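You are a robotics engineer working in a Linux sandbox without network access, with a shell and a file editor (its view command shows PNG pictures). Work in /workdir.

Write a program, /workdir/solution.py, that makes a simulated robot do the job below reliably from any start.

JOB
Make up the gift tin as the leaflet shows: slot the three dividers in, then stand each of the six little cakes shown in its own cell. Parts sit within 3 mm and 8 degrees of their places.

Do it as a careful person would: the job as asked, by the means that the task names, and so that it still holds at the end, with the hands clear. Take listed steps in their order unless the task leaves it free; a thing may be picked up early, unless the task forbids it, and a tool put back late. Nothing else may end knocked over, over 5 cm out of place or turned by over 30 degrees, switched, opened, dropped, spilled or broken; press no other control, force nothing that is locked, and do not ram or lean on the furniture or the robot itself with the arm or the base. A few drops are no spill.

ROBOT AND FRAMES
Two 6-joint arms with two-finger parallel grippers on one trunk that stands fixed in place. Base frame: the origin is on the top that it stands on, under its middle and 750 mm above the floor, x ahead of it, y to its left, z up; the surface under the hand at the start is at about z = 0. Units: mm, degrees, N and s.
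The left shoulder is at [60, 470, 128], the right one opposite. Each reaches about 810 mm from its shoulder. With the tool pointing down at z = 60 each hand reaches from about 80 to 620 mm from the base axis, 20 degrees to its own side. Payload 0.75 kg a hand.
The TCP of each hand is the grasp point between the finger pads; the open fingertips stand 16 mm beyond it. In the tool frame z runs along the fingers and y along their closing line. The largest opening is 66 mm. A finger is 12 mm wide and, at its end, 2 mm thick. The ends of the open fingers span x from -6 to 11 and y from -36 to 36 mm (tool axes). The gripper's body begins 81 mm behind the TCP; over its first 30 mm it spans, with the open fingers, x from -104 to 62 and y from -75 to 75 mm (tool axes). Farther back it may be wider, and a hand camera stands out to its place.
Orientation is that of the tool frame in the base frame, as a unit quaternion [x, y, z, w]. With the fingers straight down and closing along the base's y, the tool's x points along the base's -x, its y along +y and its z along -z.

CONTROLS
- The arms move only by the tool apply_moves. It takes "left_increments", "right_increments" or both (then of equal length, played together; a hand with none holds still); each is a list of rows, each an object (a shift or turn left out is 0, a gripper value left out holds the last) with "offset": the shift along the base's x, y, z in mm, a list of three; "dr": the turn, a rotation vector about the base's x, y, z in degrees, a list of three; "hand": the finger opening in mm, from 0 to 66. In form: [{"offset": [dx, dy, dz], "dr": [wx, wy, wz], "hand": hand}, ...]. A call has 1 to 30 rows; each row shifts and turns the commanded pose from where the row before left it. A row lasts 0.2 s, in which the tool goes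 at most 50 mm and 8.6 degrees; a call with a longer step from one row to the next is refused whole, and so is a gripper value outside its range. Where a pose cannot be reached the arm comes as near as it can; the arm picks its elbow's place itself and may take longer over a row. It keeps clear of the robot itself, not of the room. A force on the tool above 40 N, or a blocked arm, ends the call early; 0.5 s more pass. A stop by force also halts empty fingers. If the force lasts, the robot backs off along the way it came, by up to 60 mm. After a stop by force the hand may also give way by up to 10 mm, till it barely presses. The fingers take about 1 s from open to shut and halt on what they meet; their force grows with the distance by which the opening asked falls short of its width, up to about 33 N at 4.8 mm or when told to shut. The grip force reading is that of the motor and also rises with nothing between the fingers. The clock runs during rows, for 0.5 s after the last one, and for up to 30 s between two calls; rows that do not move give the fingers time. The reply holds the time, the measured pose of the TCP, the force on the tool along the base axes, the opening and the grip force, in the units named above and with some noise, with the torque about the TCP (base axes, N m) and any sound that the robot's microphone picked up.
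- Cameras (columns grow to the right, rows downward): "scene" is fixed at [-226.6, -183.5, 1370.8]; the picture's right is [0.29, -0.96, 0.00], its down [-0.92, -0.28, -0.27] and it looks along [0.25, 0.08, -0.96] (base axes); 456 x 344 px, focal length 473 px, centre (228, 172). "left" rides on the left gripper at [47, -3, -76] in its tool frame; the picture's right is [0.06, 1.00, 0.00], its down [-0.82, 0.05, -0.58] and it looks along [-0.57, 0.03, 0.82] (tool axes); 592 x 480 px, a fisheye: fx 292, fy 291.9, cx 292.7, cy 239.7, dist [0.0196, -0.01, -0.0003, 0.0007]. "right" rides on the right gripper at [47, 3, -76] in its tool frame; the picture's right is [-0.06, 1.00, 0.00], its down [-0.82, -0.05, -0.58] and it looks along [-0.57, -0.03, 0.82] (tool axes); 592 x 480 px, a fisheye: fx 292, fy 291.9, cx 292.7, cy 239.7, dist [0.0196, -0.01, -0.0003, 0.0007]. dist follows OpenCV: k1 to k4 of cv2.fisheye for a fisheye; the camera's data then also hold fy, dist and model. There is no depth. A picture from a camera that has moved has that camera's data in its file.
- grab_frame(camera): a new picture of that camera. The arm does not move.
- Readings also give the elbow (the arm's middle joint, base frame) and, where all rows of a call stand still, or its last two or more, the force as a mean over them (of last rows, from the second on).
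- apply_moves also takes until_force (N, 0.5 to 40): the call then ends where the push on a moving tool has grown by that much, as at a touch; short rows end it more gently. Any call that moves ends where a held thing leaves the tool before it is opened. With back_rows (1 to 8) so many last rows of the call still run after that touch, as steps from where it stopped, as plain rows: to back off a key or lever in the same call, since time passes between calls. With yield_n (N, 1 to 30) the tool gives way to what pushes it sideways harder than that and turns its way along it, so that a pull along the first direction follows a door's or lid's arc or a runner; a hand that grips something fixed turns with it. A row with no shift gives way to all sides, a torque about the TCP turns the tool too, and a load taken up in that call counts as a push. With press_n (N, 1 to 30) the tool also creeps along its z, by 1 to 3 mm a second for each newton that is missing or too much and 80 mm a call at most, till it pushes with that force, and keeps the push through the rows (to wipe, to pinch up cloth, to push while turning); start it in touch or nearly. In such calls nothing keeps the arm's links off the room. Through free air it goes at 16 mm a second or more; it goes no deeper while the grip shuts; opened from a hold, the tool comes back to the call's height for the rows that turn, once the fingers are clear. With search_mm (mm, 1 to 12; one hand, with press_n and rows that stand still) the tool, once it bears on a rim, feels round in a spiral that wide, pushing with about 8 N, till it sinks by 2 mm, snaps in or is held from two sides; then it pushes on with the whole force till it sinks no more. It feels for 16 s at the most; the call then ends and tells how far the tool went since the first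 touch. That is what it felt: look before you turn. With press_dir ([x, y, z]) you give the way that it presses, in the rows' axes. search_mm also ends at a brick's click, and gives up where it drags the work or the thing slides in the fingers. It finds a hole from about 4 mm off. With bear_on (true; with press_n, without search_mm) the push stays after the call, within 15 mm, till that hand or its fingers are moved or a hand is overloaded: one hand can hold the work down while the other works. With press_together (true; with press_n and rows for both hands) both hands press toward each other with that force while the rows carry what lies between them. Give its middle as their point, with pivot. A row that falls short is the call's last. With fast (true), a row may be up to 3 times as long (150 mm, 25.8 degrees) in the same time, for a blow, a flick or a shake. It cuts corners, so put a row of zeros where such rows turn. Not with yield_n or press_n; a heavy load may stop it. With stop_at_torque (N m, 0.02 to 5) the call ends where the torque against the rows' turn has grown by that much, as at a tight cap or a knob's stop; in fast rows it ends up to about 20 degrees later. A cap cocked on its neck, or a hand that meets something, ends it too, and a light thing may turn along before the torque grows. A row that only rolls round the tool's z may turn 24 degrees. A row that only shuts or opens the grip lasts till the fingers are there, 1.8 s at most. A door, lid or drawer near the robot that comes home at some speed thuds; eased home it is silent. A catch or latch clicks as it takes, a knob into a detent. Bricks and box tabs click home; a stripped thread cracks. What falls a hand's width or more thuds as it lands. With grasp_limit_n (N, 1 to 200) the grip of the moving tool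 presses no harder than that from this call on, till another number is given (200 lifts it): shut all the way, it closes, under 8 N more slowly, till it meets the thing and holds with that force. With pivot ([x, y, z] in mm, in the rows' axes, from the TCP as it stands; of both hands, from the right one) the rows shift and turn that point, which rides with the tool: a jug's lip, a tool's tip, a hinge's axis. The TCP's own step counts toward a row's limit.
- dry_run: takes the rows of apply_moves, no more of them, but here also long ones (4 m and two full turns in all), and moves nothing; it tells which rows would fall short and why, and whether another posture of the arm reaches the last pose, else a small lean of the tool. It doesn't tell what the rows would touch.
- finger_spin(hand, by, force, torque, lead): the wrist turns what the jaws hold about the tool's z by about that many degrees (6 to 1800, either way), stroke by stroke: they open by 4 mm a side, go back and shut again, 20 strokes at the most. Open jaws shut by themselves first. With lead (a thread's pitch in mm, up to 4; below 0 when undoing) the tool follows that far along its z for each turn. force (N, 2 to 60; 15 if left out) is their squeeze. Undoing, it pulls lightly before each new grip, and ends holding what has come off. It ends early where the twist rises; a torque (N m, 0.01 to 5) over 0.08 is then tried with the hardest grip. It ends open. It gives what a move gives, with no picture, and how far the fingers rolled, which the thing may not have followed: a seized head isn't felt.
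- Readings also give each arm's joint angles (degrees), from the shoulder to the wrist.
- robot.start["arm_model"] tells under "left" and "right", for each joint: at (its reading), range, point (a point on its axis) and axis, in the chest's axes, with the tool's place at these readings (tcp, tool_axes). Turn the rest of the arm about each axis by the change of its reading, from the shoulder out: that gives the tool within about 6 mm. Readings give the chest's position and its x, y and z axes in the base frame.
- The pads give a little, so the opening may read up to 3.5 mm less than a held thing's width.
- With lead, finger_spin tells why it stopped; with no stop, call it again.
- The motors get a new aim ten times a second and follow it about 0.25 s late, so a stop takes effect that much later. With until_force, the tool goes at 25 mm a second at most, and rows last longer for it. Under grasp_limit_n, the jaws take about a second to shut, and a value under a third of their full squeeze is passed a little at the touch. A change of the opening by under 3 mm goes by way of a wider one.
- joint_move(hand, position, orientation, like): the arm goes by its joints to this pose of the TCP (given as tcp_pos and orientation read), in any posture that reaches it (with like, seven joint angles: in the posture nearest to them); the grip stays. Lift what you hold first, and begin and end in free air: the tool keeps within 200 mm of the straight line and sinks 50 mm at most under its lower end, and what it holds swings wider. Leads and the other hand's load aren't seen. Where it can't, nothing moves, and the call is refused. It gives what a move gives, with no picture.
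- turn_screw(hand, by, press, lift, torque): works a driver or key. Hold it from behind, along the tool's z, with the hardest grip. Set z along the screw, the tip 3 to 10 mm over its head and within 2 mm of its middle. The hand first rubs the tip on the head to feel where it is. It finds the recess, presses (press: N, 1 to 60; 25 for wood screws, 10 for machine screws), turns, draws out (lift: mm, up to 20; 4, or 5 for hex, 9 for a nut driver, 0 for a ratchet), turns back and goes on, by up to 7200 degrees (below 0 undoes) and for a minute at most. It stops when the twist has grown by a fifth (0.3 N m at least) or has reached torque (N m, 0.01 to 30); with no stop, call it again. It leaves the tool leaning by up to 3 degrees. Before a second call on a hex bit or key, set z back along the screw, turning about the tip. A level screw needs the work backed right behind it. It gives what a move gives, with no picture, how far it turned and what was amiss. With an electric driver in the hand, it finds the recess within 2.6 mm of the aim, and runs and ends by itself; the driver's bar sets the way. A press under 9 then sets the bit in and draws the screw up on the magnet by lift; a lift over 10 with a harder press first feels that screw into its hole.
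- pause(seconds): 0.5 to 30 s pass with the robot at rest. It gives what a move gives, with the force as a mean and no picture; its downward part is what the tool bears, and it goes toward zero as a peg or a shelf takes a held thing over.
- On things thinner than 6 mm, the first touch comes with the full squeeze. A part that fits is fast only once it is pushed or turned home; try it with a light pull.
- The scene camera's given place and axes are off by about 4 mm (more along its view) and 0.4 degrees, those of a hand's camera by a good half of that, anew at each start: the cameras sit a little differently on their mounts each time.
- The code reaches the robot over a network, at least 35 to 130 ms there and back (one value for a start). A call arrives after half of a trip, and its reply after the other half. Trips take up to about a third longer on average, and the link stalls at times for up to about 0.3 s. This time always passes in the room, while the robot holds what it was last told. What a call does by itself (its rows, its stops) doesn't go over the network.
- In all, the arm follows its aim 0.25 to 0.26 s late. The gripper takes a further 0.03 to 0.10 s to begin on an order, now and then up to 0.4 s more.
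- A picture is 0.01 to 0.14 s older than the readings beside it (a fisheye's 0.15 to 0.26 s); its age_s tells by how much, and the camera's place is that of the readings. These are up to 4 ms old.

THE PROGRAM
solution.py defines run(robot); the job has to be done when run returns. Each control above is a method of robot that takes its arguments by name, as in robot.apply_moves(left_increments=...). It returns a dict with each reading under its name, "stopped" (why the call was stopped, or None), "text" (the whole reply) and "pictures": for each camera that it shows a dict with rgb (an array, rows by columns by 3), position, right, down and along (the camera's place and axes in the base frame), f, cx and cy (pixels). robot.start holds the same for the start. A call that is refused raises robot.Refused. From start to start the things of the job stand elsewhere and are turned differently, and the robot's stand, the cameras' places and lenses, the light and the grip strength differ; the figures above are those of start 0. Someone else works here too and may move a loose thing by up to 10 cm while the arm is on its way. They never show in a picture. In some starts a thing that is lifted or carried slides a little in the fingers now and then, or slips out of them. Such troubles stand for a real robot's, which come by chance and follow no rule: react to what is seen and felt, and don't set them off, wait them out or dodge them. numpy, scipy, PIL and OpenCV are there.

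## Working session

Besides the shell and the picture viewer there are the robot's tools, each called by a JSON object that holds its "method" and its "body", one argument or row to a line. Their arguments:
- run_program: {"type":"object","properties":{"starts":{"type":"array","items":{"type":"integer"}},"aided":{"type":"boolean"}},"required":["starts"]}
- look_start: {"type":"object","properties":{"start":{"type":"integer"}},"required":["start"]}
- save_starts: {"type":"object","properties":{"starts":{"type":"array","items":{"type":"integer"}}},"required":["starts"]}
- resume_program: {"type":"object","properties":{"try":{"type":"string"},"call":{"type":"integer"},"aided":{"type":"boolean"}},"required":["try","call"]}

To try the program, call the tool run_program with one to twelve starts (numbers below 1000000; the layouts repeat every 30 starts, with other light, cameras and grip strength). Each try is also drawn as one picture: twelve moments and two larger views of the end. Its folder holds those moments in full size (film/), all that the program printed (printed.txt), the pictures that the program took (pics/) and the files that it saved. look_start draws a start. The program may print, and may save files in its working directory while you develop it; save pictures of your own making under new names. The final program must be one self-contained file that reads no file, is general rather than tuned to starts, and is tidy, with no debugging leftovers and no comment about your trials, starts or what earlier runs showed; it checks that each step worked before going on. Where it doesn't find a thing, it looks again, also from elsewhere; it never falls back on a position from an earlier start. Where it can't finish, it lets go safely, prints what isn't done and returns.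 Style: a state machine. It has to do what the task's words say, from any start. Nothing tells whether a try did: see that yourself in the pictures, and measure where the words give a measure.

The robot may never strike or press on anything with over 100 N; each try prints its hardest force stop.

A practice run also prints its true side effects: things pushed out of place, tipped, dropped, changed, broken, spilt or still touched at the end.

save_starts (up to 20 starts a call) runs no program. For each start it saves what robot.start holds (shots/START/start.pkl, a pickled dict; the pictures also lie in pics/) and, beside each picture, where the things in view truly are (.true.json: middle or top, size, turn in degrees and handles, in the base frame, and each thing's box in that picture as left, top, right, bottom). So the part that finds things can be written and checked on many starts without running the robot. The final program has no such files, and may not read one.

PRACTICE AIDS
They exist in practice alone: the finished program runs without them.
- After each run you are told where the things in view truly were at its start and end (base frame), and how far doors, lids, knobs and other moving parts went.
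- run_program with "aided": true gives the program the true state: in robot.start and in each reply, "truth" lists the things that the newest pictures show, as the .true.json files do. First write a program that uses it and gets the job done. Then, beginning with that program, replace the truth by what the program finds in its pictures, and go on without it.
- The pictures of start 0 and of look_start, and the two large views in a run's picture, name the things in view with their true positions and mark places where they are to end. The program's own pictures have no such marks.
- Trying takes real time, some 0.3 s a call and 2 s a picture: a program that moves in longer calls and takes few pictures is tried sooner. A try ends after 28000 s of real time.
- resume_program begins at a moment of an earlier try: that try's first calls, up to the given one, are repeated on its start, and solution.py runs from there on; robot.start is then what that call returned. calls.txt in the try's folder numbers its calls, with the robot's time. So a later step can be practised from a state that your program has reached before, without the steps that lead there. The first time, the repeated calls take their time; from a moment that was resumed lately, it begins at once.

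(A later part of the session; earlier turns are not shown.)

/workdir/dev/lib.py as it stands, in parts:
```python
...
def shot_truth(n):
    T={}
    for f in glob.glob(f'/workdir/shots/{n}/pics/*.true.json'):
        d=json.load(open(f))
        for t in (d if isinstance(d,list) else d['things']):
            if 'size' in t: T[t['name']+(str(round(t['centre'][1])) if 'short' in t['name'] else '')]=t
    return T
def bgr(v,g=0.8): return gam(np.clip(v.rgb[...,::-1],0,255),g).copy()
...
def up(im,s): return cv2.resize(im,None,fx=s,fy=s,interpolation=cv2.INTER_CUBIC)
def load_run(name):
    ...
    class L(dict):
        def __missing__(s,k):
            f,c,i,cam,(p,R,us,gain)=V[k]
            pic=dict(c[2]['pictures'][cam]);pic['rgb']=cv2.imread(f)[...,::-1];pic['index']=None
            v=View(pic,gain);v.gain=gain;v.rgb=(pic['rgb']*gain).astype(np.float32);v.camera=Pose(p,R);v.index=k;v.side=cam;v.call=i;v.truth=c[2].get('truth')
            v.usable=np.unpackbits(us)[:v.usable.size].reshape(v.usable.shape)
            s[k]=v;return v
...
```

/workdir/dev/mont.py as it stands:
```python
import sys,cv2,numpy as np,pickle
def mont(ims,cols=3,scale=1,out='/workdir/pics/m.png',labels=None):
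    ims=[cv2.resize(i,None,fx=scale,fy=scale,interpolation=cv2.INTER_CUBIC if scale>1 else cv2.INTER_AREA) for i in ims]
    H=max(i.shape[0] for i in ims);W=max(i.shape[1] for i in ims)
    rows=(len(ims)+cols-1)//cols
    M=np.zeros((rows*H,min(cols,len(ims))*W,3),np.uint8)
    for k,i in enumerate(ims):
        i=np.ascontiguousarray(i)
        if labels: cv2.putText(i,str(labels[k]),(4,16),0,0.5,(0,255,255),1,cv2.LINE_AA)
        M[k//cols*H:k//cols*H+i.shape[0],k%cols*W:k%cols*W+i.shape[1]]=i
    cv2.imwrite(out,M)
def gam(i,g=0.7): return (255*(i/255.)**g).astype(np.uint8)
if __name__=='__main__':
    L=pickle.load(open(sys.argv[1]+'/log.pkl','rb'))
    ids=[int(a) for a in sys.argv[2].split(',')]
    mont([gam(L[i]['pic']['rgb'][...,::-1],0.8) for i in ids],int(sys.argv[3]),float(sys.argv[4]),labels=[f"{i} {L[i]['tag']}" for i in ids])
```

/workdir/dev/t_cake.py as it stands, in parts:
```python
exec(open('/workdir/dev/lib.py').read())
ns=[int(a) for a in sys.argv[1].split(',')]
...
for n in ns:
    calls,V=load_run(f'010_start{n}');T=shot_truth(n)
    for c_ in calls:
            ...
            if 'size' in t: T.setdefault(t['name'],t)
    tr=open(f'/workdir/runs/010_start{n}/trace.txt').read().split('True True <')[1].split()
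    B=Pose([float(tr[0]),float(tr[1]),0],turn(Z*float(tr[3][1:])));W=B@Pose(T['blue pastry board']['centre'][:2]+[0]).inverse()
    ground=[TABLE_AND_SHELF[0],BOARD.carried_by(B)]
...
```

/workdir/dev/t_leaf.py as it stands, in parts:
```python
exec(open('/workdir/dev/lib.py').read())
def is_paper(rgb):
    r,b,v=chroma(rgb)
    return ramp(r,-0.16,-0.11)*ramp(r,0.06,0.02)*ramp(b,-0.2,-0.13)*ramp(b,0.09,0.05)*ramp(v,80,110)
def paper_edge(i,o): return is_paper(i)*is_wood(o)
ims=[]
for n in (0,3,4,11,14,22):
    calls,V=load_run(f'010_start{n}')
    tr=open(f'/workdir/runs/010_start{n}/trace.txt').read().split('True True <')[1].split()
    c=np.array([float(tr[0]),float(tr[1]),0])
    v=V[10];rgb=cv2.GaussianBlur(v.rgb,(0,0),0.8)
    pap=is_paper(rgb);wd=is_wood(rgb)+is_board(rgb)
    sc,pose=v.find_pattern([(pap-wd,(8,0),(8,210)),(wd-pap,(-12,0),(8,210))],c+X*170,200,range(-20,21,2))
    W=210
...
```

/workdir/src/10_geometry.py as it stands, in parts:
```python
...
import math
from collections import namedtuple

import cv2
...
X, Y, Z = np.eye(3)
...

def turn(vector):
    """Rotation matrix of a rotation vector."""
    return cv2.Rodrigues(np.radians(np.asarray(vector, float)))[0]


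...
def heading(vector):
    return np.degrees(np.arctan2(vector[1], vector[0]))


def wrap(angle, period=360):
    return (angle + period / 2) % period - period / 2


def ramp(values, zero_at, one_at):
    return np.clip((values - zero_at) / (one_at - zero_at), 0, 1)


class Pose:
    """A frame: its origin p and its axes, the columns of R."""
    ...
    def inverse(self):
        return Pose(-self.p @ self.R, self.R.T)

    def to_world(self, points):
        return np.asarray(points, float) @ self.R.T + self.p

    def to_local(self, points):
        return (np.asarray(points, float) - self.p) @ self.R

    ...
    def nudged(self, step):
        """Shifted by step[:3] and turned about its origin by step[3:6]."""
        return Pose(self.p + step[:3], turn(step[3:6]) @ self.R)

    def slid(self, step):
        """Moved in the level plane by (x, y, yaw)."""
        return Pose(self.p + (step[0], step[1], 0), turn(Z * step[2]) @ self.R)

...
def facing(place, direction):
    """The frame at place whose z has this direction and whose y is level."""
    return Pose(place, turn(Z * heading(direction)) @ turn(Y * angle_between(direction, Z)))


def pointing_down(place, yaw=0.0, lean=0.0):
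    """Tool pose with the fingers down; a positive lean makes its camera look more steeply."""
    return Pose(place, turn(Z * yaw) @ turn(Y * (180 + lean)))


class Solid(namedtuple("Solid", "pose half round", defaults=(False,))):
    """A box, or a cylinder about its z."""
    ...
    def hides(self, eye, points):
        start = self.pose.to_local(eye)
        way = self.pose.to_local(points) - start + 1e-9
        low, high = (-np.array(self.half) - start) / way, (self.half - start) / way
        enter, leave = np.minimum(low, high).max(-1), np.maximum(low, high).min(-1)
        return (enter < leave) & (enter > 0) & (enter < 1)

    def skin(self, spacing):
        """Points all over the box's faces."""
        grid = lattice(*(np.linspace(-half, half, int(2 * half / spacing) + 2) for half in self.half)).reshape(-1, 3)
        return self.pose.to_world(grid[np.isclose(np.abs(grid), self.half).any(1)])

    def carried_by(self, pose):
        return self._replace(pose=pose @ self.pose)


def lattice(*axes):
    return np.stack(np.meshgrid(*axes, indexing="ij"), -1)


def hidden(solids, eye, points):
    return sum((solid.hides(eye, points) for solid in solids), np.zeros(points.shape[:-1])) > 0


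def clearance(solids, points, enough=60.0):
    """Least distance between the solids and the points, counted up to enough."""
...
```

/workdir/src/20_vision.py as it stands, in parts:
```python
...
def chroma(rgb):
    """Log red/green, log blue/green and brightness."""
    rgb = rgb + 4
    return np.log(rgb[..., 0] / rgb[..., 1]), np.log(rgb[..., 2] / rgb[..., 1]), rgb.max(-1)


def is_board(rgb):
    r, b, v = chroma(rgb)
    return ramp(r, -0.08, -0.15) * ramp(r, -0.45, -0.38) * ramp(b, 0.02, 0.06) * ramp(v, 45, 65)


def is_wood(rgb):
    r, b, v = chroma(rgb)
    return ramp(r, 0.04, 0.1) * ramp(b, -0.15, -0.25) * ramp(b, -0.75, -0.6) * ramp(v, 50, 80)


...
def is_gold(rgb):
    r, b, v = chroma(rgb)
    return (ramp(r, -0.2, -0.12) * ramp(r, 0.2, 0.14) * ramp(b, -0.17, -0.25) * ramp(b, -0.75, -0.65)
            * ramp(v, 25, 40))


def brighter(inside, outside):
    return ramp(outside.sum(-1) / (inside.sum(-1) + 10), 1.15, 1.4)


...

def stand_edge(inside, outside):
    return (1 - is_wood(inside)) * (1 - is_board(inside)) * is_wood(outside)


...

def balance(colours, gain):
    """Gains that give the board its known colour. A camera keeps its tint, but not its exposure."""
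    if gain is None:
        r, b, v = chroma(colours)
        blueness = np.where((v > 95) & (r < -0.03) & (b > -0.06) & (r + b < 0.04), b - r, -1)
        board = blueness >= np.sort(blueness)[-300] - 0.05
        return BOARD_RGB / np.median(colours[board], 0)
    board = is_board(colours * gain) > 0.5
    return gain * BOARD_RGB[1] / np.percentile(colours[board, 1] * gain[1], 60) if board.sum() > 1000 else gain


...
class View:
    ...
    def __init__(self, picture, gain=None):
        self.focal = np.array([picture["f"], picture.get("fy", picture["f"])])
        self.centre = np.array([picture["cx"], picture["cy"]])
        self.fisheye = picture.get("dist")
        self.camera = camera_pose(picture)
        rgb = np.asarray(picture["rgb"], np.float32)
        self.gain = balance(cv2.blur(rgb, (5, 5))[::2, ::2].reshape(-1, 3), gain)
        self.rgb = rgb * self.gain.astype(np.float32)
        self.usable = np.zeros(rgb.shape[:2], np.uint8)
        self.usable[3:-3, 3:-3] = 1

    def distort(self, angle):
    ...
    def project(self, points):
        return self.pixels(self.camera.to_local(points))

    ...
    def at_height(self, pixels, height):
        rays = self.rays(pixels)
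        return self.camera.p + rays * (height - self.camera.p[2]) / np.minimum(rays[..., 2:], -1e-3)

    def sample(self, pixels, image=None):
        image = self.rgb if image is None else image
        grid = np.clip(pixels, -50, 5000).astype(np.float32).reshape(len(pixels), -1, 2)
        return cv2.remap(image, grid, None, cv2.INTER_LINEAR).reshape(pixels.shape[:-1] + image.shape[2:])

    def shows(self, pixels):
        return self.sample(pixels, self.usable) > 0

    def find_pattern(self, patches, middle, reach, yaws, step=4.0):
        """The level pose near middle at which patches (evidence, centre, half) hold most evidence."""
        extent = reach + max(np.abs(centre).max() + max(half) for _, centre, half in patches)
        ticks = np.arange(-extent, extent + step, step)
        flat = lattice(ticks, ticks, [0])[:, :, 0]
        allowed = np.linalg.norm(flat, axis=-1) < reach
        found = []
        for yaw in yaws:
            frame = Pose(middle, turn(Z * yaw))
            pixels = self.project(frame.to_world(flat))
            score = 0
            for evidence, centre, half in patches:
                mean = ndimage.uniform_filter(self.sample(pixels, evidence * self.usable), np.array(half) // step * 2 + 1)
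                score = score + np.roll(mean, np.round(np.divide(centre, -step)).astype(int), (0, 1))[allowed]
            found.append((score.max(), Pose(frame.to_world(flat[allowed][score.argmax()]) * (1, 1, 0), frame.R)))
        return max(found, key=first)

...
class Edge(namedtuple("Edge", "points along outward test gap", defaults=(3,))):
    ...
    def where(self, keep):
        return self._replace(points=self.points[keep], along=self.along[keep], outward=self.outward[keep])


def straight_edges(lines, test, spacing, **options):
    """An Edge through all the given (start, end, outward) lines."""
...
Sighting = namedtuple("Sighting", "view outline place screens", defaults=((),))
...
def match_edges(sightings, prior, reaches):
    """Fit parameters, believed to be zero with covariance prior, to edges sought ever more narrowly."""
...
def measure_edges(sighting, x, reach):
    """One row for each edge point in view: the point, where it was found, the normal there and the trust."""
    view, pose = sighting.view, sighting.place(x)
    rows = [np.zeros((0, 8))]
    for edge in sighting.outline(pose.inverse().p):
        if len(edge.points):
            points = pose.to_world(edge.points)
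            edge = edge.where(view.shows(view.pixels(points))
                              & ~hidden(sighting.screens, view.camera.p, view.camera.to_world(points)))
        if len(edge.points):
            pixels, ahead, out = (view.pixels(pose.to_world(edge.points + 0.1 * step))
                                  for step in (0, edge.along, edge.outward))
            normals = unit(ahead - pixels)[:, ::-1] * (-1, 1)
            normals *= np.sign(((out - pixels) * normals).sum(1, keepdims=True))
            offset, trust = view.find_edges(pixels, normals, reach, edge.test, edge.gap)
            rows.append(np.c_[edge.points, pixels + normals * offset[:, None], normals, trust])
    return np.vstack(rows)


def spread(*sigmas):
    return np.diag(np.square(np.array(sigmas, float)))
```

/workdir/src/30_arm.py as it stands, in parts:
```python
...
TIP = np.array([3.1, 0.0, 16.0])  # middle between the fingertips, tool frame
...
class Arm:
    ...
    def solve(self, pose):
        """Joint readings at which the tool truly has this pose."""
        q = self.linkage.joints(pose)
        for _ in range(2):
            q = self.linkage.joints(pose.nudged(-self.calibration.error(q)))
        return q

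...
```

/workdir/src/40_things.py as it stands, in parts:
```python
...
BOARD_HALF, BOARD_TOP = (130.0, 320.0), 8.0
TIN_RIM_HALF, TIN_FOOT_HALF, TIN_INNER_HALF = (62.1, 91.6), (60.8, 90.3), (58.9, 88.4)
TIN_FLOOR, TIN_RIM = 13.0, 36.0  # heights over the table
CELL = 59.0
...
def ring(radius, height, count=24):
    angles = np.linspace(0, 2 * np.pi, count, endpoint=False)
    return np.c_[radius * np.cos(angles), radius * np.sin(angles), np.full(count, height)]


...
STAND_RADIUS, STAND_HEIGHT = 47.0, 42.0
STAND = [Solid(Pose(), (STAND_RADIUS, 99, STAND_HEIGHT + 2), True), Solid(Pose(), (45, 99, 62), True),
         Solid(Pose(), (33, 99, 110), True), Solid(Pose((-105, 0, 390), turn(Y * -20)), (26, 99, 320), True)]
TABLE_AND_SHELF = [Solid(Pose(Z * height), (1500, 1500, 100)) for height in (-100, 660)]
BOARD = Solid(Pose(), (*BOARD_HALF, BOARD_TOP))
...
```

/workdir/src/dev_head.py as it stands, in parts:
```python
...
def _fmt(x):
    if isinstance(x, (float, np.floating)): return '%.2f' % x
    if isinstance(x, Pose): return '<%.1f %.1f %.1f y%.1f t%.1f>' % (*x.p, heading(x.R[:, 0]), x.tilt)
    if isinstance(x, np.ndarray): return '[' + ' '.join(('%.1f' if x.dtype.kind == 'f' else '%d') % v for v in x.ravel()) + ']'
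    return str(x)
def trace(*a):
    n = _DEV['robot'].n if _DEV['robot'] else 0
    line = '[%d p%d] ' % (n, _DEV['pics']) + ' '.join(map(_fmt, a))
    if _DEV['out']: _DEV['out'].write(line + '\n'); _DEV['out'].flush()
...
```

```bash
cd /workdir && mv src/45_cakes.py dev/old_cakes.py && python - <<'EOF'
s=open('src/10_geometry.py').read()
s=s.replace("from collections import namedtuple\n","from collections import Counter, namedtuple\nfrom enum import Enum, auto\n")
s=s.replace('''def turn(vector):''','''def cheapest(options, further):
    """Of (cost, option) pairs, the one that costs least with further(option) added, or (inf, None)."""
    best = math.inf, None
    for cost, option in sorted(options, key=first):
        if cost >= best[0]:
            break
        best = min(best, (cost + further(option), option), key=first)
    return best


def turn(vector):''',1)
s=s.replace('''    def slid(self, step):''','''    def moved(self, step):
        """The same, along and about its own axes."""
        return self @ Pose().nudged(step)

    def spun(self, angle):
        return self @ Pose(R=turn(Z * angle))

    def slid(self, step):''')
s=s.replace('''        way = self.pose.to_local(points) - start + 1e-9
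        low, high = (-np.array(self.half) - start) / way, (self.half - start) / way
''','''        way = self.pose.to_local(points) - start + 1e-9
        if self.round:  # as a box that faces the eye
            start, way = (vectors @ turn(Z * heading(start)) for vectors in (start, way))
        low, high = (-np.array(self.half) - start) / way, (self.half - start) / way
''')
open('src/10_geometry.py','w').write(s)

s=open('src/20_vision.py').read()
s=s.replace('''def brighter(''','''def is_paper(rgb):
    r, b, v = chroma(rgb)
    return (ramp(r, -0.16, -0.11) * ramp(r, 0.06, 0.02) * ramp(b, -0.2, -0.13) * ramp(b, 0.09, 0.05)
            * ramp(v, 80, 110))


def is_cup(rgb):
    r, b, v = chroma(rgb)
    return np.maximum(ramp(v, 60, 45), ramp(v, 130, 100) * ramp(r + b, -0.12, -0.07) * ramp(r, -0.02, 0.04))


def brighter(''')
s=s.replace('''def stand_edge(''','''def paper_edge(inside, outside):
    return is_paper(inside) * is_wood(outside)


def stand_edge(''')
s=s.replace('''        self.usable = np.zeros(rgb.shape[:2], np.uint8)
        self.usable[3:-3, 3:-3] = 1
''','''        self.smooth = cv2.GaussianBlur(self.rgb, (0, 0), 0.8)
        self.usable = np.zeros(rgb.shape[:2], np.uint8)
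        self.usable[3:-3, 3:-3] = 1
        self.screens = []  # the other arm, where it was when the picture was taken
''')
s=s.replace('''    def find_pattern(''','''    def sees(self, points, screens):
        return self.shows(self.project(points)) & ~hidden(self.screens + screens, self.camera.p, points)

    def sighting(self, outline, place, screens=()):
        """Of a thing whose pose in the world is place(x)."""
        return Sighting(self, outline, lambda x: self.camera.inverse() @ place(x), screens)

    def find_pattern(''')
s=s.replace("~hidden(sighting.screens, view.camera.p,","~hidden([*view.screens, *sighting.screens], view.camera.p,")
open('src/20_vision.py','w').write(s)

s=open('src/40_things.py').read()
a=s.index("STAND = [");b=s.index("TABLE_AND_SHELF")
s=s[:a]+'''STAND = [Solid(Pose(), (radius, radius, height), True) for radius, height in ((STAND_RADIUS, 44), (45, 62), (33, 110))]
STAND.append(Solid(Pose((-105, 0, 390), turn(Y * -20)), (26, 26, 320), True))
ARM_BASE = [Solid(Pose(), (radius, radius, height), True) for radius, height in ((110, 20), (65, 160))]
'''+s[b:]
s=s.replace("TABLE_AND_SHELF = [Solid(Pose(Z * height), (1500, 1500, 100)) for height in (-100, 660)]","TABLE, SHELF = (Solid(Pose(Z * height), (1500, 1500, 100)) for height in (-100, 660))")
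a=s.index("TIN = (");
s=s[:a]+'''TIN_BASE = Solid(Pose(), (*TIN_FOOT_HALF, TIN_FLOOR - 1))
TIN_WALLS = ([Solid(Pose(X * x), (1.8, TIN_RIM_HALF[1], TIN_RIM)) for x in (-60.7, 60.7)]
             + [Solid(Pose(Y * y), (TIN_RIM_HALF[0], 1.8, TIN_RIM)) for y in (-90.2, 90.2)]
             + [Solid(Pose((x, y, 0)), (3, 5, TIN_RIM)) for x in (-56, 56) for y in (-CELL / 2, CELL / 2)]
             + [Solid(Pose(Y * y), (5, 3, TIN_RIM)) for y in (-85.5, 85.5)])

# Places in the tin, in the leaflet's order: the long divider, the short ones, the far row, the near row.
LONG_SLOT = Pose(Z * 25, turn(Z * 90))
SHORT_SLOTS = [Pose((0, y, 25)) for y in (-CELL / 2, CELL / 2)]
CELLS = [Pose((x, y, 28)) for x in (CELL / 2, -CELL / 2) for y in (CELL, 0, -CELL)]

SHEET = Pose(Z * 6.3, turn(Y * -60))  # the leaflet's face, from the middle of its foot: x up the sheet, y to the left
SHEET_HALF = 210.0
SHEET_EDGES = straight_edges([(Y * -SHEET_HALF, Y * SHEET_HALF, -X)]
                             + [(side * SHEET_HALF, side * SHEET_HALF + X * 120, side) for side in (-Y, Y)], paper_edge, 4)
PANEL, PANEL_SCALE = SHEET @ Pose((64.2, -126, 0)), 0.75  # its picture of the tin from above
LEAFLET = [Solid(SHEET @ Pose((145, 0, -50.5)), (155, 225, 50)), Solid(Pose(X * 290), (100, 1500, 1000))]


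'''
open('src/40_things.py','w').write(s)
EOF
cat > src/45_parts.py <<'EOF'
# ---------------------------------------------------------------- the parts

class Part:
    """A loose thing with its pose, None while unknown, and its place in the tin, None if it stays out."""

    def __init__(self, name, body, points, width):
        self.name, self.body, self.points, self.width = name, body, points, width
        self.pose = self.place = None
        self.placed = False
        self.spins = (0, 180)  # turns about its z after which it looks the same

    @property
    def solid(self):
        return self.body.carried_by(self.pose)


class Divider(Part):
    """Its x runs along it and its z up."""

    SQUEEZE, GAPES, RELEASE = 200, (26, 14), 12

    def __init__(self, name, length, place):
        body = Solid(Pose(), np.array([length / 2, 1, 13]))
        super().__init__(name, body, body.skin(14), 2)
        self.length, self.place = length, place

    def outline(self, eye):
        lines = []
        for one, two in itertools.combinations([X, Y, Z, -X, -Y, -Z], 2):
            middle, along = (one + two) * self.body.half, np.cross(one, two) * (self.body.half - 0.8)
            if one @ two == 0 and ((eye - middle) @ one) * ((eye - middle) @ two) < 0:
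                lines.append((middle - along, middle + along, one + two))
        return [straight_edges(lines, gold_edge, 2.5, gap=2)]

    def guesses(self, view):
        gold = cv2.morphologyEx((is_card(view.smooth) * view.usable > 0.5).astype(np.uint8), cv2.MORPH_CLOSE, disc(5))
        for contour in cv2.findContours(gold, cv2.RETR_EXTERNAL, cv2.CHAIN_APPROX_NONE)[0]:
            flat = view.at_height(contour[:, 0], 27)[:, :2].astype(np.float32)
            middle, sides, yaw = cv2.minAreaRect(flat)
            if abs(max(sides) - self.length) < 22 and min(sides) < 40:
                yield Pose((*middle, BOARD_TOP + 13), turn(Z * (yaw + 90 * (sides[0] < sides[1]))))

    def fit(self, views, start, screens, prior, reaches):
        match = match_edges([view.sighting(self.outline, start.moved, screens) for view in views], prior, reaches)
        trace('  divider', match.x, match.found, match.sought)
        return match.share / 0.45, start.moved(match.x)

    def find(self, views, start, screens, supports):
        return self.fit(views, start, screens, spread(6, 6, 1.5, 1, 1, 4), (16, 10, 6, 4, 3))

    def track(self, views, start, screens, supports):
        prior = spread(2, 3, 0.4, 0.3, 0.3, 1.5) if supports else spread(3, 0.4, 3, 0.5, 3, 0.6)
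        return self.fit(views, start, screens, prior, (14, 8, 4, 3))

    def misfit(self, goal):
        """The farthest that an end is from its place."""
        ends = goal.to_local(self.pose.to_world(np.outer((-0.5, 0.5), X * self.length)))
        return np.linalg.norm(np.abs(ends) - X * self.length / 2, axis=1).max()

    def grips(self):
        """Tool poses in the divider's frame, each with its awkwardness."""
        return [(abs(along) / 40 + abs(lean) / 15, pointing_down(X * along, yaw, lean) @ Pose(-TIP))
                for along in (0, -22, 22, -32, 32, -55, 55) for yaw in (0, 180) for lean in (0, -10, 10, -20, 20)
                if abs(along) < self.length / 3]


def lathe(profile):
    return np.vstack([ring(radius, height - CAKE_MIDDLE) for radius, height in profile])


def cap(centre, lowest):
    return [(15.75 * math.cos(angle), centre + 15.75 * math.sin(angle)) for angle in np.radians(range(lowest, 91, 13))]


def zigzag():
    """The piping on a fondant, in pixels of half a millimetre."""
    along = np.linspace(-10.3, 10.3, 300)
    curve = np.c_[-8.5 * np.sin(along * np.pi / 4.55), along]
    spots = lattice(np.arange(-9, 9.1, 0.5), np.arange(-10.5, 10.6, 0.5))
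    return np.exp(-np.square(spots[:, :, None] - curve).sum(-1).min(-1) / 1.5).astype(np.float32)


CAKE_MIDDLE = 16.0  # a cake's origin, over its bottom
CUP = lathe([(13.5, 0), (17, 10)])
BALL = lathe(cap(17.2, -27))
DOME = lathe([(15.7, 10)] + cap(14.3, -1))
MACARON = lathe([(16.3, 10), (16.3, 25.5), (14.5, 28.5), (11, 30)])
FONDANT = np.vstack([lathe([(8, 10), (8, 28), (6, 30)])[::2] + (x, y, 0) for x in (-6, 6) for y in (-6, 6)])
ZIGZAG = zigzag()

# Colours are (log red/green, log blue/green): as printed on the leaflet, and as iced, with its leeway.
Flavour = namedtuple("Flavour", "shape printed colour leeway brightness")
FLAVOURS = {
    "pink fondant": Flavour(FONDANT, (0.26, 0.1), (0.29, 0.12), (0.2, 0.16), (55, 400)),
    "lemon fondant": Flavour(FONDANT, (0.05, -0.69), (0.07, -1.15), (0.2, 0.52), (45, 400)),
    "chocolate truffle": Flavour(BALL, (0.21, -0.1), (0.36, -0.22), (0.125, 0.16), (20, 125)),
    "coconut ball": Flavour(BALL, (-0.06, -0.08), (-0.07, -0.03), (0.08, 0.06), (80, 400)),
    "green macaron": Flavour(MACARON, (-0.32, -0.66), (-0.32, -0.62), (0.17, 0.3), (45, 400)),
    "purple macaron": Flavour(MACARON, (0.2, 0.45), (0.23, 0.56), (0.2, 0.26), (45, 400)),
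    "raspberry dome": Flavour(DOME, (0.86, 0.07), (1.15, 0.05), (0.62, 0.55), (35, 400)),
    "apricot dome": Flavour(DOME, (0.42, -0.7), (0.46, -0.9), (0.24, 0.46), (45, 400)),
}


class Crop:
    """The part of a view around a place, resampled in mm on a plane that faces the camera."""

    GRID = lattice(*2 * [np.linspace(-30, 30, 51)], [0])[:, :, 0]
    DIRECTIONS = ring(1, 0)[:, :2]
    REACHES = (DIRECTIONS @ GRID[..., :2].reshape(-1, 2).T).astype(np.float32)

    def __init__(self, view, place, screens):
        self.frame = facing(place, view.camera.p - place)
        self.distance = math.dist(view.camera.p, place)
        grid = self.frame.to_world(self.GRID)
        self.rgb = cv2.GaussianBlur(view.sample(view.project(grid)), (0, 0), 0.6)
        self.open = view.sees(grid, screens)

    def silhouette(self, points, softness):
        """How much of each spot the convex hull of the points covers."""
        local = self.frame.to_local(points)
        flat = local[:, :2] / (1 - local[:, 2:] / self.distance)
        beyond = (self.REACHES - (flat @ self.DIRECTIONS.T).max(0)[:, None].astype(np.float32)).max(0)
        return ramp(beyond, softness, -softness).reshape(self.open.shape)


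class Cake(Part):
    """Its z runs from the paper cup to the top; a fondant's piped strokes run along its x."""

    SQUEEZE, GAPES, RELEASE = 8, (22, 12, 6), 5
    LEANS = (0, -15, 15, -30, 25, 35, -45, -55)
    HELD_AT = TIP - Z * 4.5

    def __init__(self, name):
        self.flavour = FLAVOURS[name]
        shape = self.flavour.shape
        super().__init__(name, Solid(Pose(), (17, 17, 16), True), np.vstack([CUP, shape]), np.ptp(shape[:, 0]))
        self.square = shape is FONDANT
        if not self.square:
            self.spins = range(0, 360, 15)

    def coloured(self, rgb):
        r, b, v = chroma(rgb)
        (red, blue), (red_leeway, blue_leeway), (dimmest, brightest) = self.flavour[2:]
        off = np.hypot((r - red) / red_leeway, (b - blue) / blue_leeway)
        return ramp(off, 1.25, 0.85) * ramp(v, 0.8 * dimmest, dimmest) * ramp(v, 1.15 * brightest, brightest)

    def guesses(self, view):
        icing = cv2.morphologyEx((self.coloured(view.smooth) * view.usable > 0.5).astype(np.uint8), cv2.MORPH_OPEN, disc(3))
        _, _, stats, centres = cv2.connectedComponentsWithStats(cv2.morphologyEx(icing, cv2.MORPH_CLOSE, disc(7)))
        for pixels, place in zip(stats[1:, cv2.CC_STAT_AREA], view.at_height(centres[1:], 25)):
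            if 100 < pixels * (math.dist(place, view.camera.p) / view.focal[0]) ** 2 < 1400:
                yield Pose(place)

    def evidence(self, crop):
        """Where the crop shows this cake's icing, and where icing or a paper cup."""
        icing = ndimage.grey_opening(self.coloured(crop.rgb), 3)
        whole = ndimage.grey_opening(np.maximum(icing, is_cup(crop.rgb)), 2)
        decoration = disc(3 if self.flavour.shape is BALL else 7)
        return np.array([cv2.morphologyEx(layer, cv2.MORPH_CLOSE, decoration) for layer in (icing, whole)])

    def draw(self, crop, pose, softness):
        """The evidence that the cake would give in this pose."""
        icing, cup = (crop.silhouette(pose.to_world(points), softness) for points in (self.flavour.shape, CUP))
        from_above = crop.frame.R[:, 2] @ pose.R[:, 2] > 0
        return np.array([icing if from_above else icing * (1 - cup), np.minimum(icing + cup, 1)])

    def fit(self, crops, start, supports, free=False):
        """Shift a pose, and if free also turn it, till the cake looks as the crops show it and rests on something."""
        seen = np.array([self.evidence(crop) for crop in crops])
        weights = np.array([crop.open * np.clip(whole + is_board(crop.rgb) + is_wood(crop.rgb), 0.3, 1)
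                            for crop, (_, whole) in zip(crops, seen)])[:, None]
        steps = np.eye(6)[[True, True, True, free, free, self.square]]
        feet = self.points if free or start.tilt > 1 else -CAKE_MIDDLE * Z[None]

        def misses(x, softness):
            pose = start.moved(x @ steps)
            miss = (np.array([self.draw(crop, pose, softness) for crop in crops]) - seen) * weights
            miss[:, 1] *= np.where(miss[:, 1] > 0, 1.2, 0.8)  # other things are dark too
            return np.r_[miss.ravel(), x / 12, 5 * clearance(supports, pose.to_world(feet)) if supports else x / 2]

        x = np.zeros(len(steps))
        for softness in (5, 4, 4, 3, 3, 2, 2, 1.5, 1.5):
            miss = misses(x, softness)
            slopes = np.array([misses(x + step, softness) - miss for step in np.eye(len(x)) / 10]) * 10
            x -= np.linalg.solve(slopes @ slopes.T, slopes @ miss)
        pose = start.moved(x @ steps)
        drawn = np.array([self.draw(crop, pose, 1.5) * crop.open for crop in crops])
        iced = (drawn * seen)[:, 0].sum() / (drawn[:, 0].sum() + 10)
        return (1 - np.square(misses(x, 1.5)).sum() / (drawn.sum() + 1)) * min(2 * iced, 1) / 0.7, pose

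    def find(self, views, start, screens, supports):
        crops = [Crop(view, start.p, screens) for view in views]
        quality, pose = max((self.fit(crops, Pose(start.p).spun(yaw), supports) for yaw in (0, 45)[:1 + self.square]), key=first)
        fits = [(quality + 0.043, self.turned_to_piping(views, pose))]
        if quality < 1.36:
            lying = [Pose(start.p, turn(Z * yaw) @ turn(Y * 95)) for yaw in range(0, 360, 90)]
            fits += [self.fit(crops, guess, supports, free=True) for guess in [pose] + lying]
        trace('  cake', self.name, len(views), *(f'{0.7 * q:.3f}/{p.tilt:.0f}' for q, p in fits))
        return max(fits, key=first)

    def track(self, views, start, screens, supports):
        quality, pose = self.fit([Crop(view, start.p, screens) for view in views], start, supports)
        return quality, self.turned_to_piping(views, Pose(pose.p, start.R))

    def turned_to_piping(self, views, pose):
        if not self.square or pose.tilt > 10:
            return pose
        top = lattice(*2 * [np.arange(-15, 15.1, 0.5)], [14.5])[:, :, 0]

        def likeness(yaw):
            faces = (view.sample(view.project(pose.spun(yaw).to_world(top)))[..., 1] for view in views)
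            return sum(np.abs(cv2.matchTemplate(face, ZIGZAG, cv2.TM_CCOEFF_NORMED)).max() ** 2 for face in faces)

        rough = max(range(-90, 90, 6), key=likeness)
        return pose.spun(max(range(rough - 4, rough + 5), key=likeness))

    def misfit(self, goal):
        """The distance from its place, or the like for a turn: 8 degrees count as 3 mm."""
        twist = wrap(heading(self.pose.R[:, 0]) - heading(goal.R[:, 0]), 180) * self.square
        return max(math.dist(self.pose.p, goal.p), math.hypot(twist, self.pose.tilt) * 3 / 8)

    def grips(self):
        """Tool poses in the cake's frame, each with its awkwardness. A tipped cake is best taken across its axis."""
        tipped = self.pose.tilt > (45 if self.square else 5)
        level = Pose(self.pose.p).spun(heading(self.pose.R[:, 2 if tipped else 0]))
        return [(abs(lean) / 25 + (3 * (yaw % 90 > 0) + (yaw % 180 > 0)) * tipped,
                 self.pose.inverse() @ level @ pointing_down((0, 0, 0), yaw, lean) @ Pose(-self.HELD_AT))
                for yaw in range(0, 360, 90 if self.square else 15) for lean in self.LEANS]


EOF
python - <<'EOF'
s=open('/workdir/src/20_vision.py').read()
s=s.replace('''def is_paper(''','''def is_card(rgb):
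    """The dividers' gold, where it cannot be taken for wood."""
    r, b, _ = chroma(rgb)
    return is_gold(rgb) * ramp(b + 2 * r, -0.17, -0.23)


def is_paper(''')
s=s.replace('''def balance(''','''def disc(size):
    return cv2.getStructuringElement(cv2.MORPH_ELLIPSE, (size, size))


def balance(''')
open('/workdir/src/20_vision.py','w').write(s)
s=open('/workdir/dev/lib.py').read()
s=s.replace("v.camera=Pose(p,R);","v.smooth=cv2.GaussianBlur(v.rgb,(0,0),.8);v.camera=Pose(p,R);")
open('/workdir/dev/lib.py','w').write(s)
EOF
cat > dev/t_div.py <<'EOF'
exec(open('/workdir/dev/lib.py').read())
ims=[]
for n in (0,3,4,11,14,22):
    calls,V=load_run(f'010_start{n}');T=shot_truth(n)
    tr=open(f'/workdir/runs/010_start{n}/trace.txt').read().split('True True <')[1].split()
    B=Pose([float(tr[0]),float(tr[1]),0],turn(Z*float(tr[3][1:])));W=B@Pose(T['blue pastry board']['centre'][:2]+[0]).inverse()
    for L in (176,117):
        d=Divider('d',L,None)
        for k in (4,5):
            for g in d.guesses(V[k]):
                q,P=d.find([V[4],V[5]],g,[],[]);q1,P1=d.find([V[k]],g,[],[])
                print(n,L,k,_fmt(B.inverse()@g),'%.2f'%q,_fmt(B.inverse()@P),'single %.2f'%q1,_fmt(B.inverse()@P1))
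    ims+=[bgr(V[5]),np.dstack([is_gold(V[5].smooth),is_card(V[5].smooth),is_card(V[5].smooth)]).__mul__(255).astype(np.uint8)]
    for ks in ((4,),(12,),(13,),(4,7),(4,12,13)):
        m=match_edges([V[k].sighting(stand_outline,lambda x:Pose((*x,0))) for k in ks],spread(10,10),(20,10,5,3))
        print('   stand',ks,m.x-W.p[:2],m.found,m.sought,end='')
    print()
mont(ims,4,.75)
EOF
python dev/t_div.py
```

```text
0 176 4 <1.1 162.3 21.0 y0.2 t0.0> 1.66 <2.6 162.8 18.2 y0.2 t1.1> single 2.01 <-0.1 162.8 21.2 y0.2 t1.3>
0 117 5 <1.7 213.8 21.0 y0.0 t0.0> 1.63 <1.2 213.6 20.5 y0.1 t1.2> single 2.03 <0.5 213.6 21.1 y0.1 t1.3>
0 117 5 <1.1 265.0 21.0 y179.8 t0.0> 1.56 <-1.2 265.9 20.8 y-179.8 t1.8> single 1.56 <-1.2 265.9 20.8 y-179.8 t1.8>
   stand (4,) [ 1.17 -0.69] [23] [72]   stand (12,) [ 3.42 -6.65] [16] [38]   stand (13,) [ 5.36 -4.27] [10] [72]   stand (4, 7) [ 3.49 -4.49] [16  7] [72 31]   stand (4, 12, 13) [ 3.83 -4.89] [17 13 14] [72 37 72]
3 176 4 <2.2 162.6 21.0 y0.1 t0.0> 1.81 <1.8 163.3 20.8 y0.2 t0.9> single 2.03 <1.3 163.2 21.1 y0.2 t0.9>
3 117 5 <1.2 213.8 21.0 y180.0 t0.0> 1.56 <1.5 213.8 21.4 y-179.9 t0.5> single 1.85 <1.9 213.8 21.1 y-179.9 t0.5>
3 117 5 <1.9 264.8 21.0 y179.7 t0.0> 1.79 <1.6 266.4 20.7 y-179.9 t2.6> single 1.79 <1.6 266.4 20.7 y-179.9 t2.6>
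   stand (4,) [ 0.65 -0.22] [27] [45]   stand (12,) [ 3.2  -7.72] [7] [46]   stand (13,) [-2.16 -1.84] [14] [72]   stand (4, 7) [ 0.64 -0.23] [27  0] [45 51]   stand (4, 12, 13) [-1.89 -0.61] [17  0 13] [45 45 72]
4 176 4 <0.3 163.6 21.0 y0.1 t0.0> 1.55 <1.4 163.9 21.9 y0.1 t0.2> single 1.92 <0.3 163.9 21.2 y0.2 t0.0>
4 117 4 <6.3 214.7 21.0 y0.0 t0.0> 1.47 <0.8 214.1 23.5 y0.2 t0.7> single 1.01 <2.3 215.1 20.9 y0.2 t0.3>
4 117 5 <1.4 214.0 21.0 y0.1 t0.0> 1.50 <0.5 214.1 23.5 y0.2 t0.7> single 1.89 <1.3 213.9 21.1 y0.2 t0.5>
4 117 5 <1.0 264.9 21.0 y0.1 t0.0> 1.56 <1.6 266.5 20.6 y0.2 t2.7> single 1.77 <1.3 266.4 20.8 y0.2 t2.7>
   stand (4,) [0.02 0.93] [27] [47]   stand (12,) [ 3.96 -6.13] [11] [41]   stand (13,) [ 5.61 -4.48] [10] [72]   stand (4, 7) [0.29 0.82] [27  0] [47 45]   stand (4, 12, 13) [0.27 0.68] [26  0  0] [47 40 72]
11 176 4 <0.3 163.3 21.0 y-179.8 t0.0> 2.09 <1.0 163.9 21.0 y-179.7 t0.4> single 2.11 <-2.6 163.8 21.1 y-179.7 t0.0>
11 176 5 <11.1 165.0 21.0 y-179.9 t0.0> 1.97 <5.8 163.9 21.1 y-179.7 t0.4> single 1.73 <11.1 164.0 21.1 y-179.9 t0.5>
11 117 5 <0.6 214.0 21.0 y-179.7 t0.0> 1.81 <-0.0 213.8 21.9 y-179.8 t1.2> single 2.03 <0.2 213.8 21.1 y-179.8 t1.3>
11 117 5 <0.3 264.8 21.0 y-179.8 t0.0> 1.15 <-2.0 265.8 20.8 y-179.8 t0.9> single 1.15 <-2.0 265.8 20.8 y-179.8 t0.9>
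   stand (4,) [ 5.81 -6.13] [17] [18]   stand (12,) [ 4.63 -5.73] [13] [44]   stand (13,) [ 3.98 -5.34] [13] [72]   stand (4, 7) [ 6.51 -4.75] [16 23] [18 32]   stand (4, 12, 13) [ 5.71 -6.25] [17 11 12] [18 43 72]
14 176 4 <0.3 162.1 21.0 y0.2 t0.0> 1.88 <2.5 162.6 18.3 y0.3 t0.7> single 2.08 <-1.1 162.5 21.2 y0.3 t0.6>
14 117 5 <0.7 213.7 21.0 y0.2 t0.0> 1.56 <0.7 213.5 19.6 y0.1 t1.0> single 2.01 <-0.1 213.7 21.1 y0.1 t1.2>
14 117 5 <0.2 264.9 21.0 y-180.0 t0.0> 1.58 <2.5 266.2 20.7 y-179.6 t2.4> single 1.52 <-2.0 265.7 20.9 y-179.5 t1.4>
   stand (4,) [ 0.61 -1.06] [28] [69]   stand (12,) [-2.64 -2.65] [5] [42]   stand (13,) [-2.59 -1.8 ] [11] [72]   stand (4, 7) [ 0.6  -1.06] [28  0] [69 30]   stand (4, 12, 13) [-0.59 -1.24] [22  0  5] [69 40 72]
22 176 4 <0.6 164.2 21.0 y0.6 t0.0> 1.66 <0.3 164.7 24.9 y0.1 t1.0> single 1.96 <0.3 164.8 21.1 y0.1 t1.4>
22 117 5 <19.3 164.6 21.0 y0.1 t0.0> 1.62 <19.0 164.6 24.7 y0.1 t0.8> single 1.25 <18.0 163.7 21.1 y0.0 t0.2>
22 117 5 <0.9 214.0 21.0 y0.3 t0.0> 1.59 <-0.4 214.3 23.9 y0.2 t0.3> single 1.89 <1.0 214.1 21.1 y0.1 t0.3>
22 117 5 <1.5 265.0 21.0 y0.2 t0.0> 1.72 <1.0 266.5 20.6 y-0.0 t2.5> single 1.50 <3.2 266.4 20.8 y0.4 t2.1>
   stand (4,) [ 5.19 -3.05] [15] [34]   stand (12,) [-2.98 -2.06] [14] [46]   stand (13,) [ 2.98 -1.94] [9] [72]   stand (4, 7) [ 5.2  -3.11] [15  7] [34 13]   stand (4, 12, 13) [ 5.35 -5.32] [16 11 13] [35 44 72]
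```

View /workdir/pics/m.png

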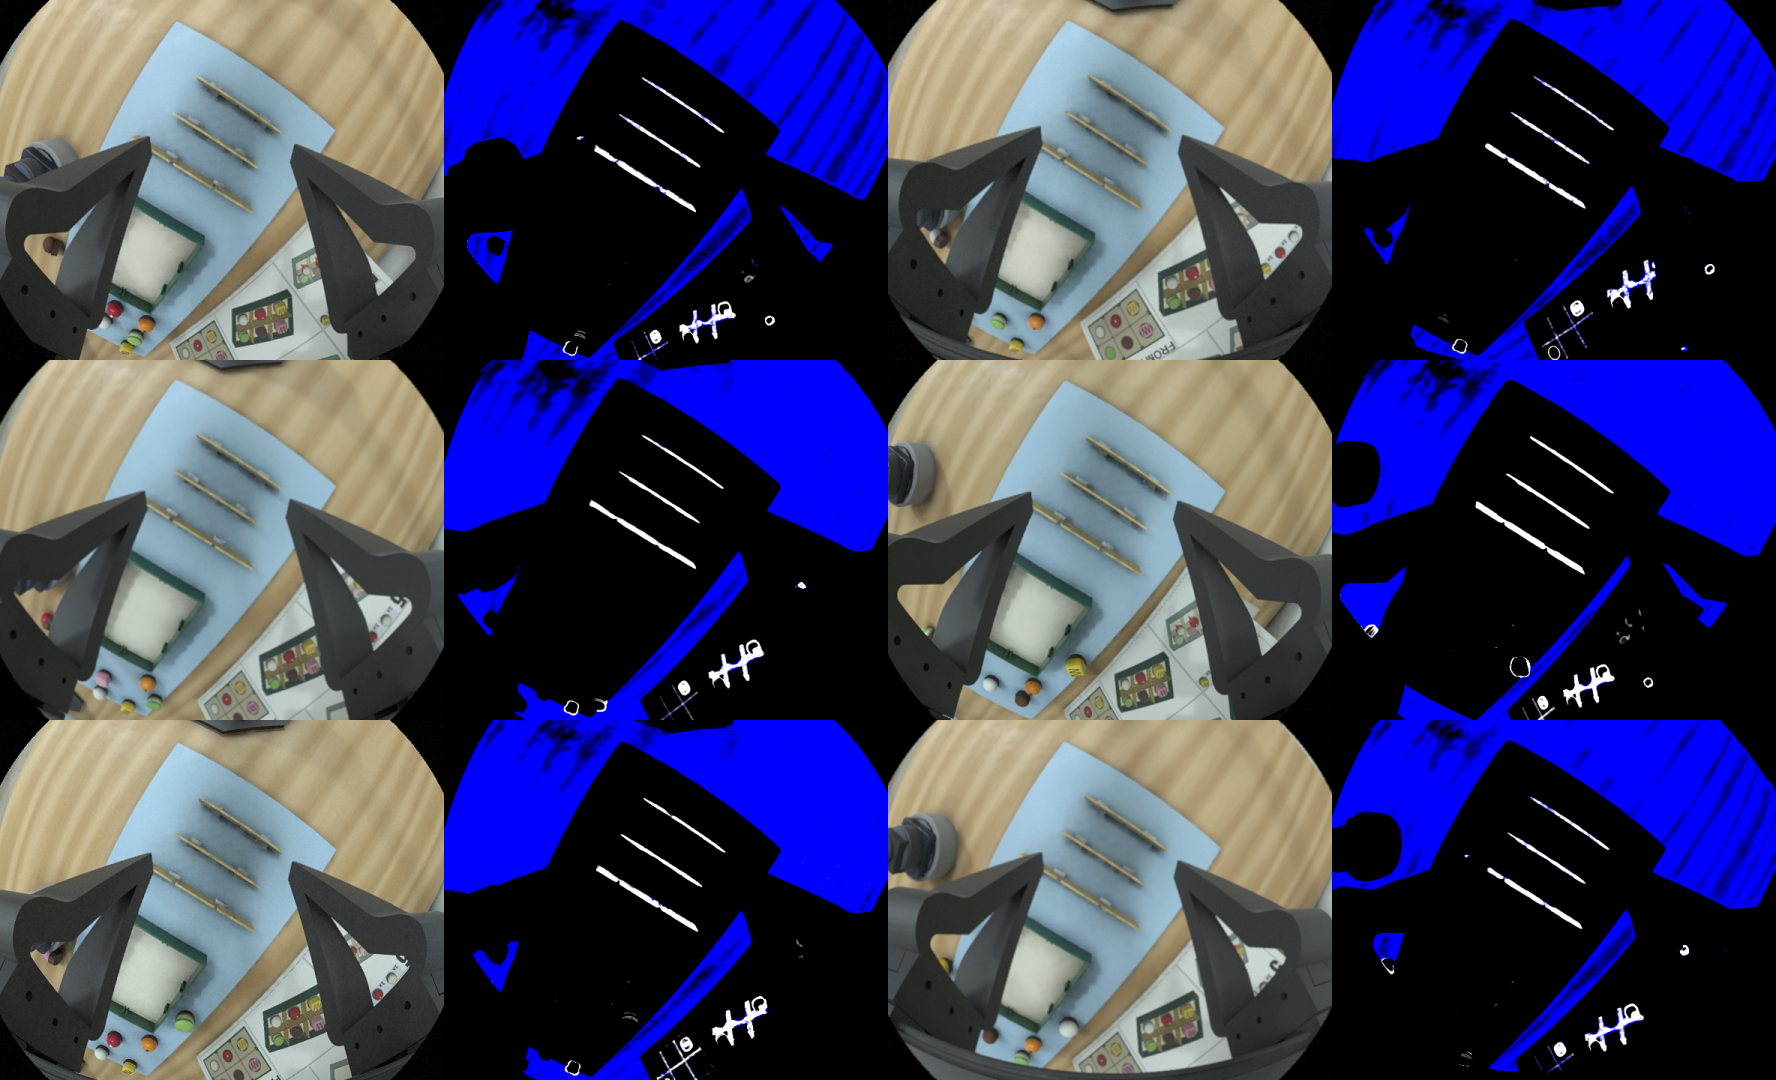

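```bash
cd /workdir && cat > dev/t_stand.py <<'EOF'
exec(open('/workdir/dev/lib.py').read())
ims=[];lab=[]
for n in (0,22):
    calls,V=load_run(f'010_start{n}');T=shot_truth(n)
    tr=open(f'/workdir/runs/010_start{n}/trace.txt').read().split('True True <')[1].split()
    B=Pose([float(tr[0]),float(tr[1]),0],turn(Z*float(tr[3][1:])));W=B@Pose(T['blue pastry board']['centre'][:2]+[0]).inverse()
    for k in (4,12,13,14,17):
        v=V[k];F=facing(W.p+Z*40,v.camera.p-W.p-Z*40);d=math.dist(F.p,v.camera.p)
        g=lattice(np.arange(-100,100,.55),np.arange(-100,100,.55),[0])[:,:,0]
        im=gam(np.clip(v.sample(v.project(F.to_world(g))),0,255)[...,::-1],.6).copy()
        def pr(P):
            l=F.to_local(W.to_world(P));f=l[:,:2]/(1-l[:,2:]/d);return ((f+100)/.55)[:,::-1]
        for (r,h),col in zip(eval(sys.argv[1]),((0,0,255),(0,255,0),(0,255,255),(255,0,255))): draw(im,pr(ring(r,h,60)),col)
        ims.append(im);lab.append(f'{n}:{k}')
mont(ims,5,1,labels=lab)
EOF
python dev/t_stand.py "[(47,0),(47,42),(33,110)]"
```

```text
(no output)
```

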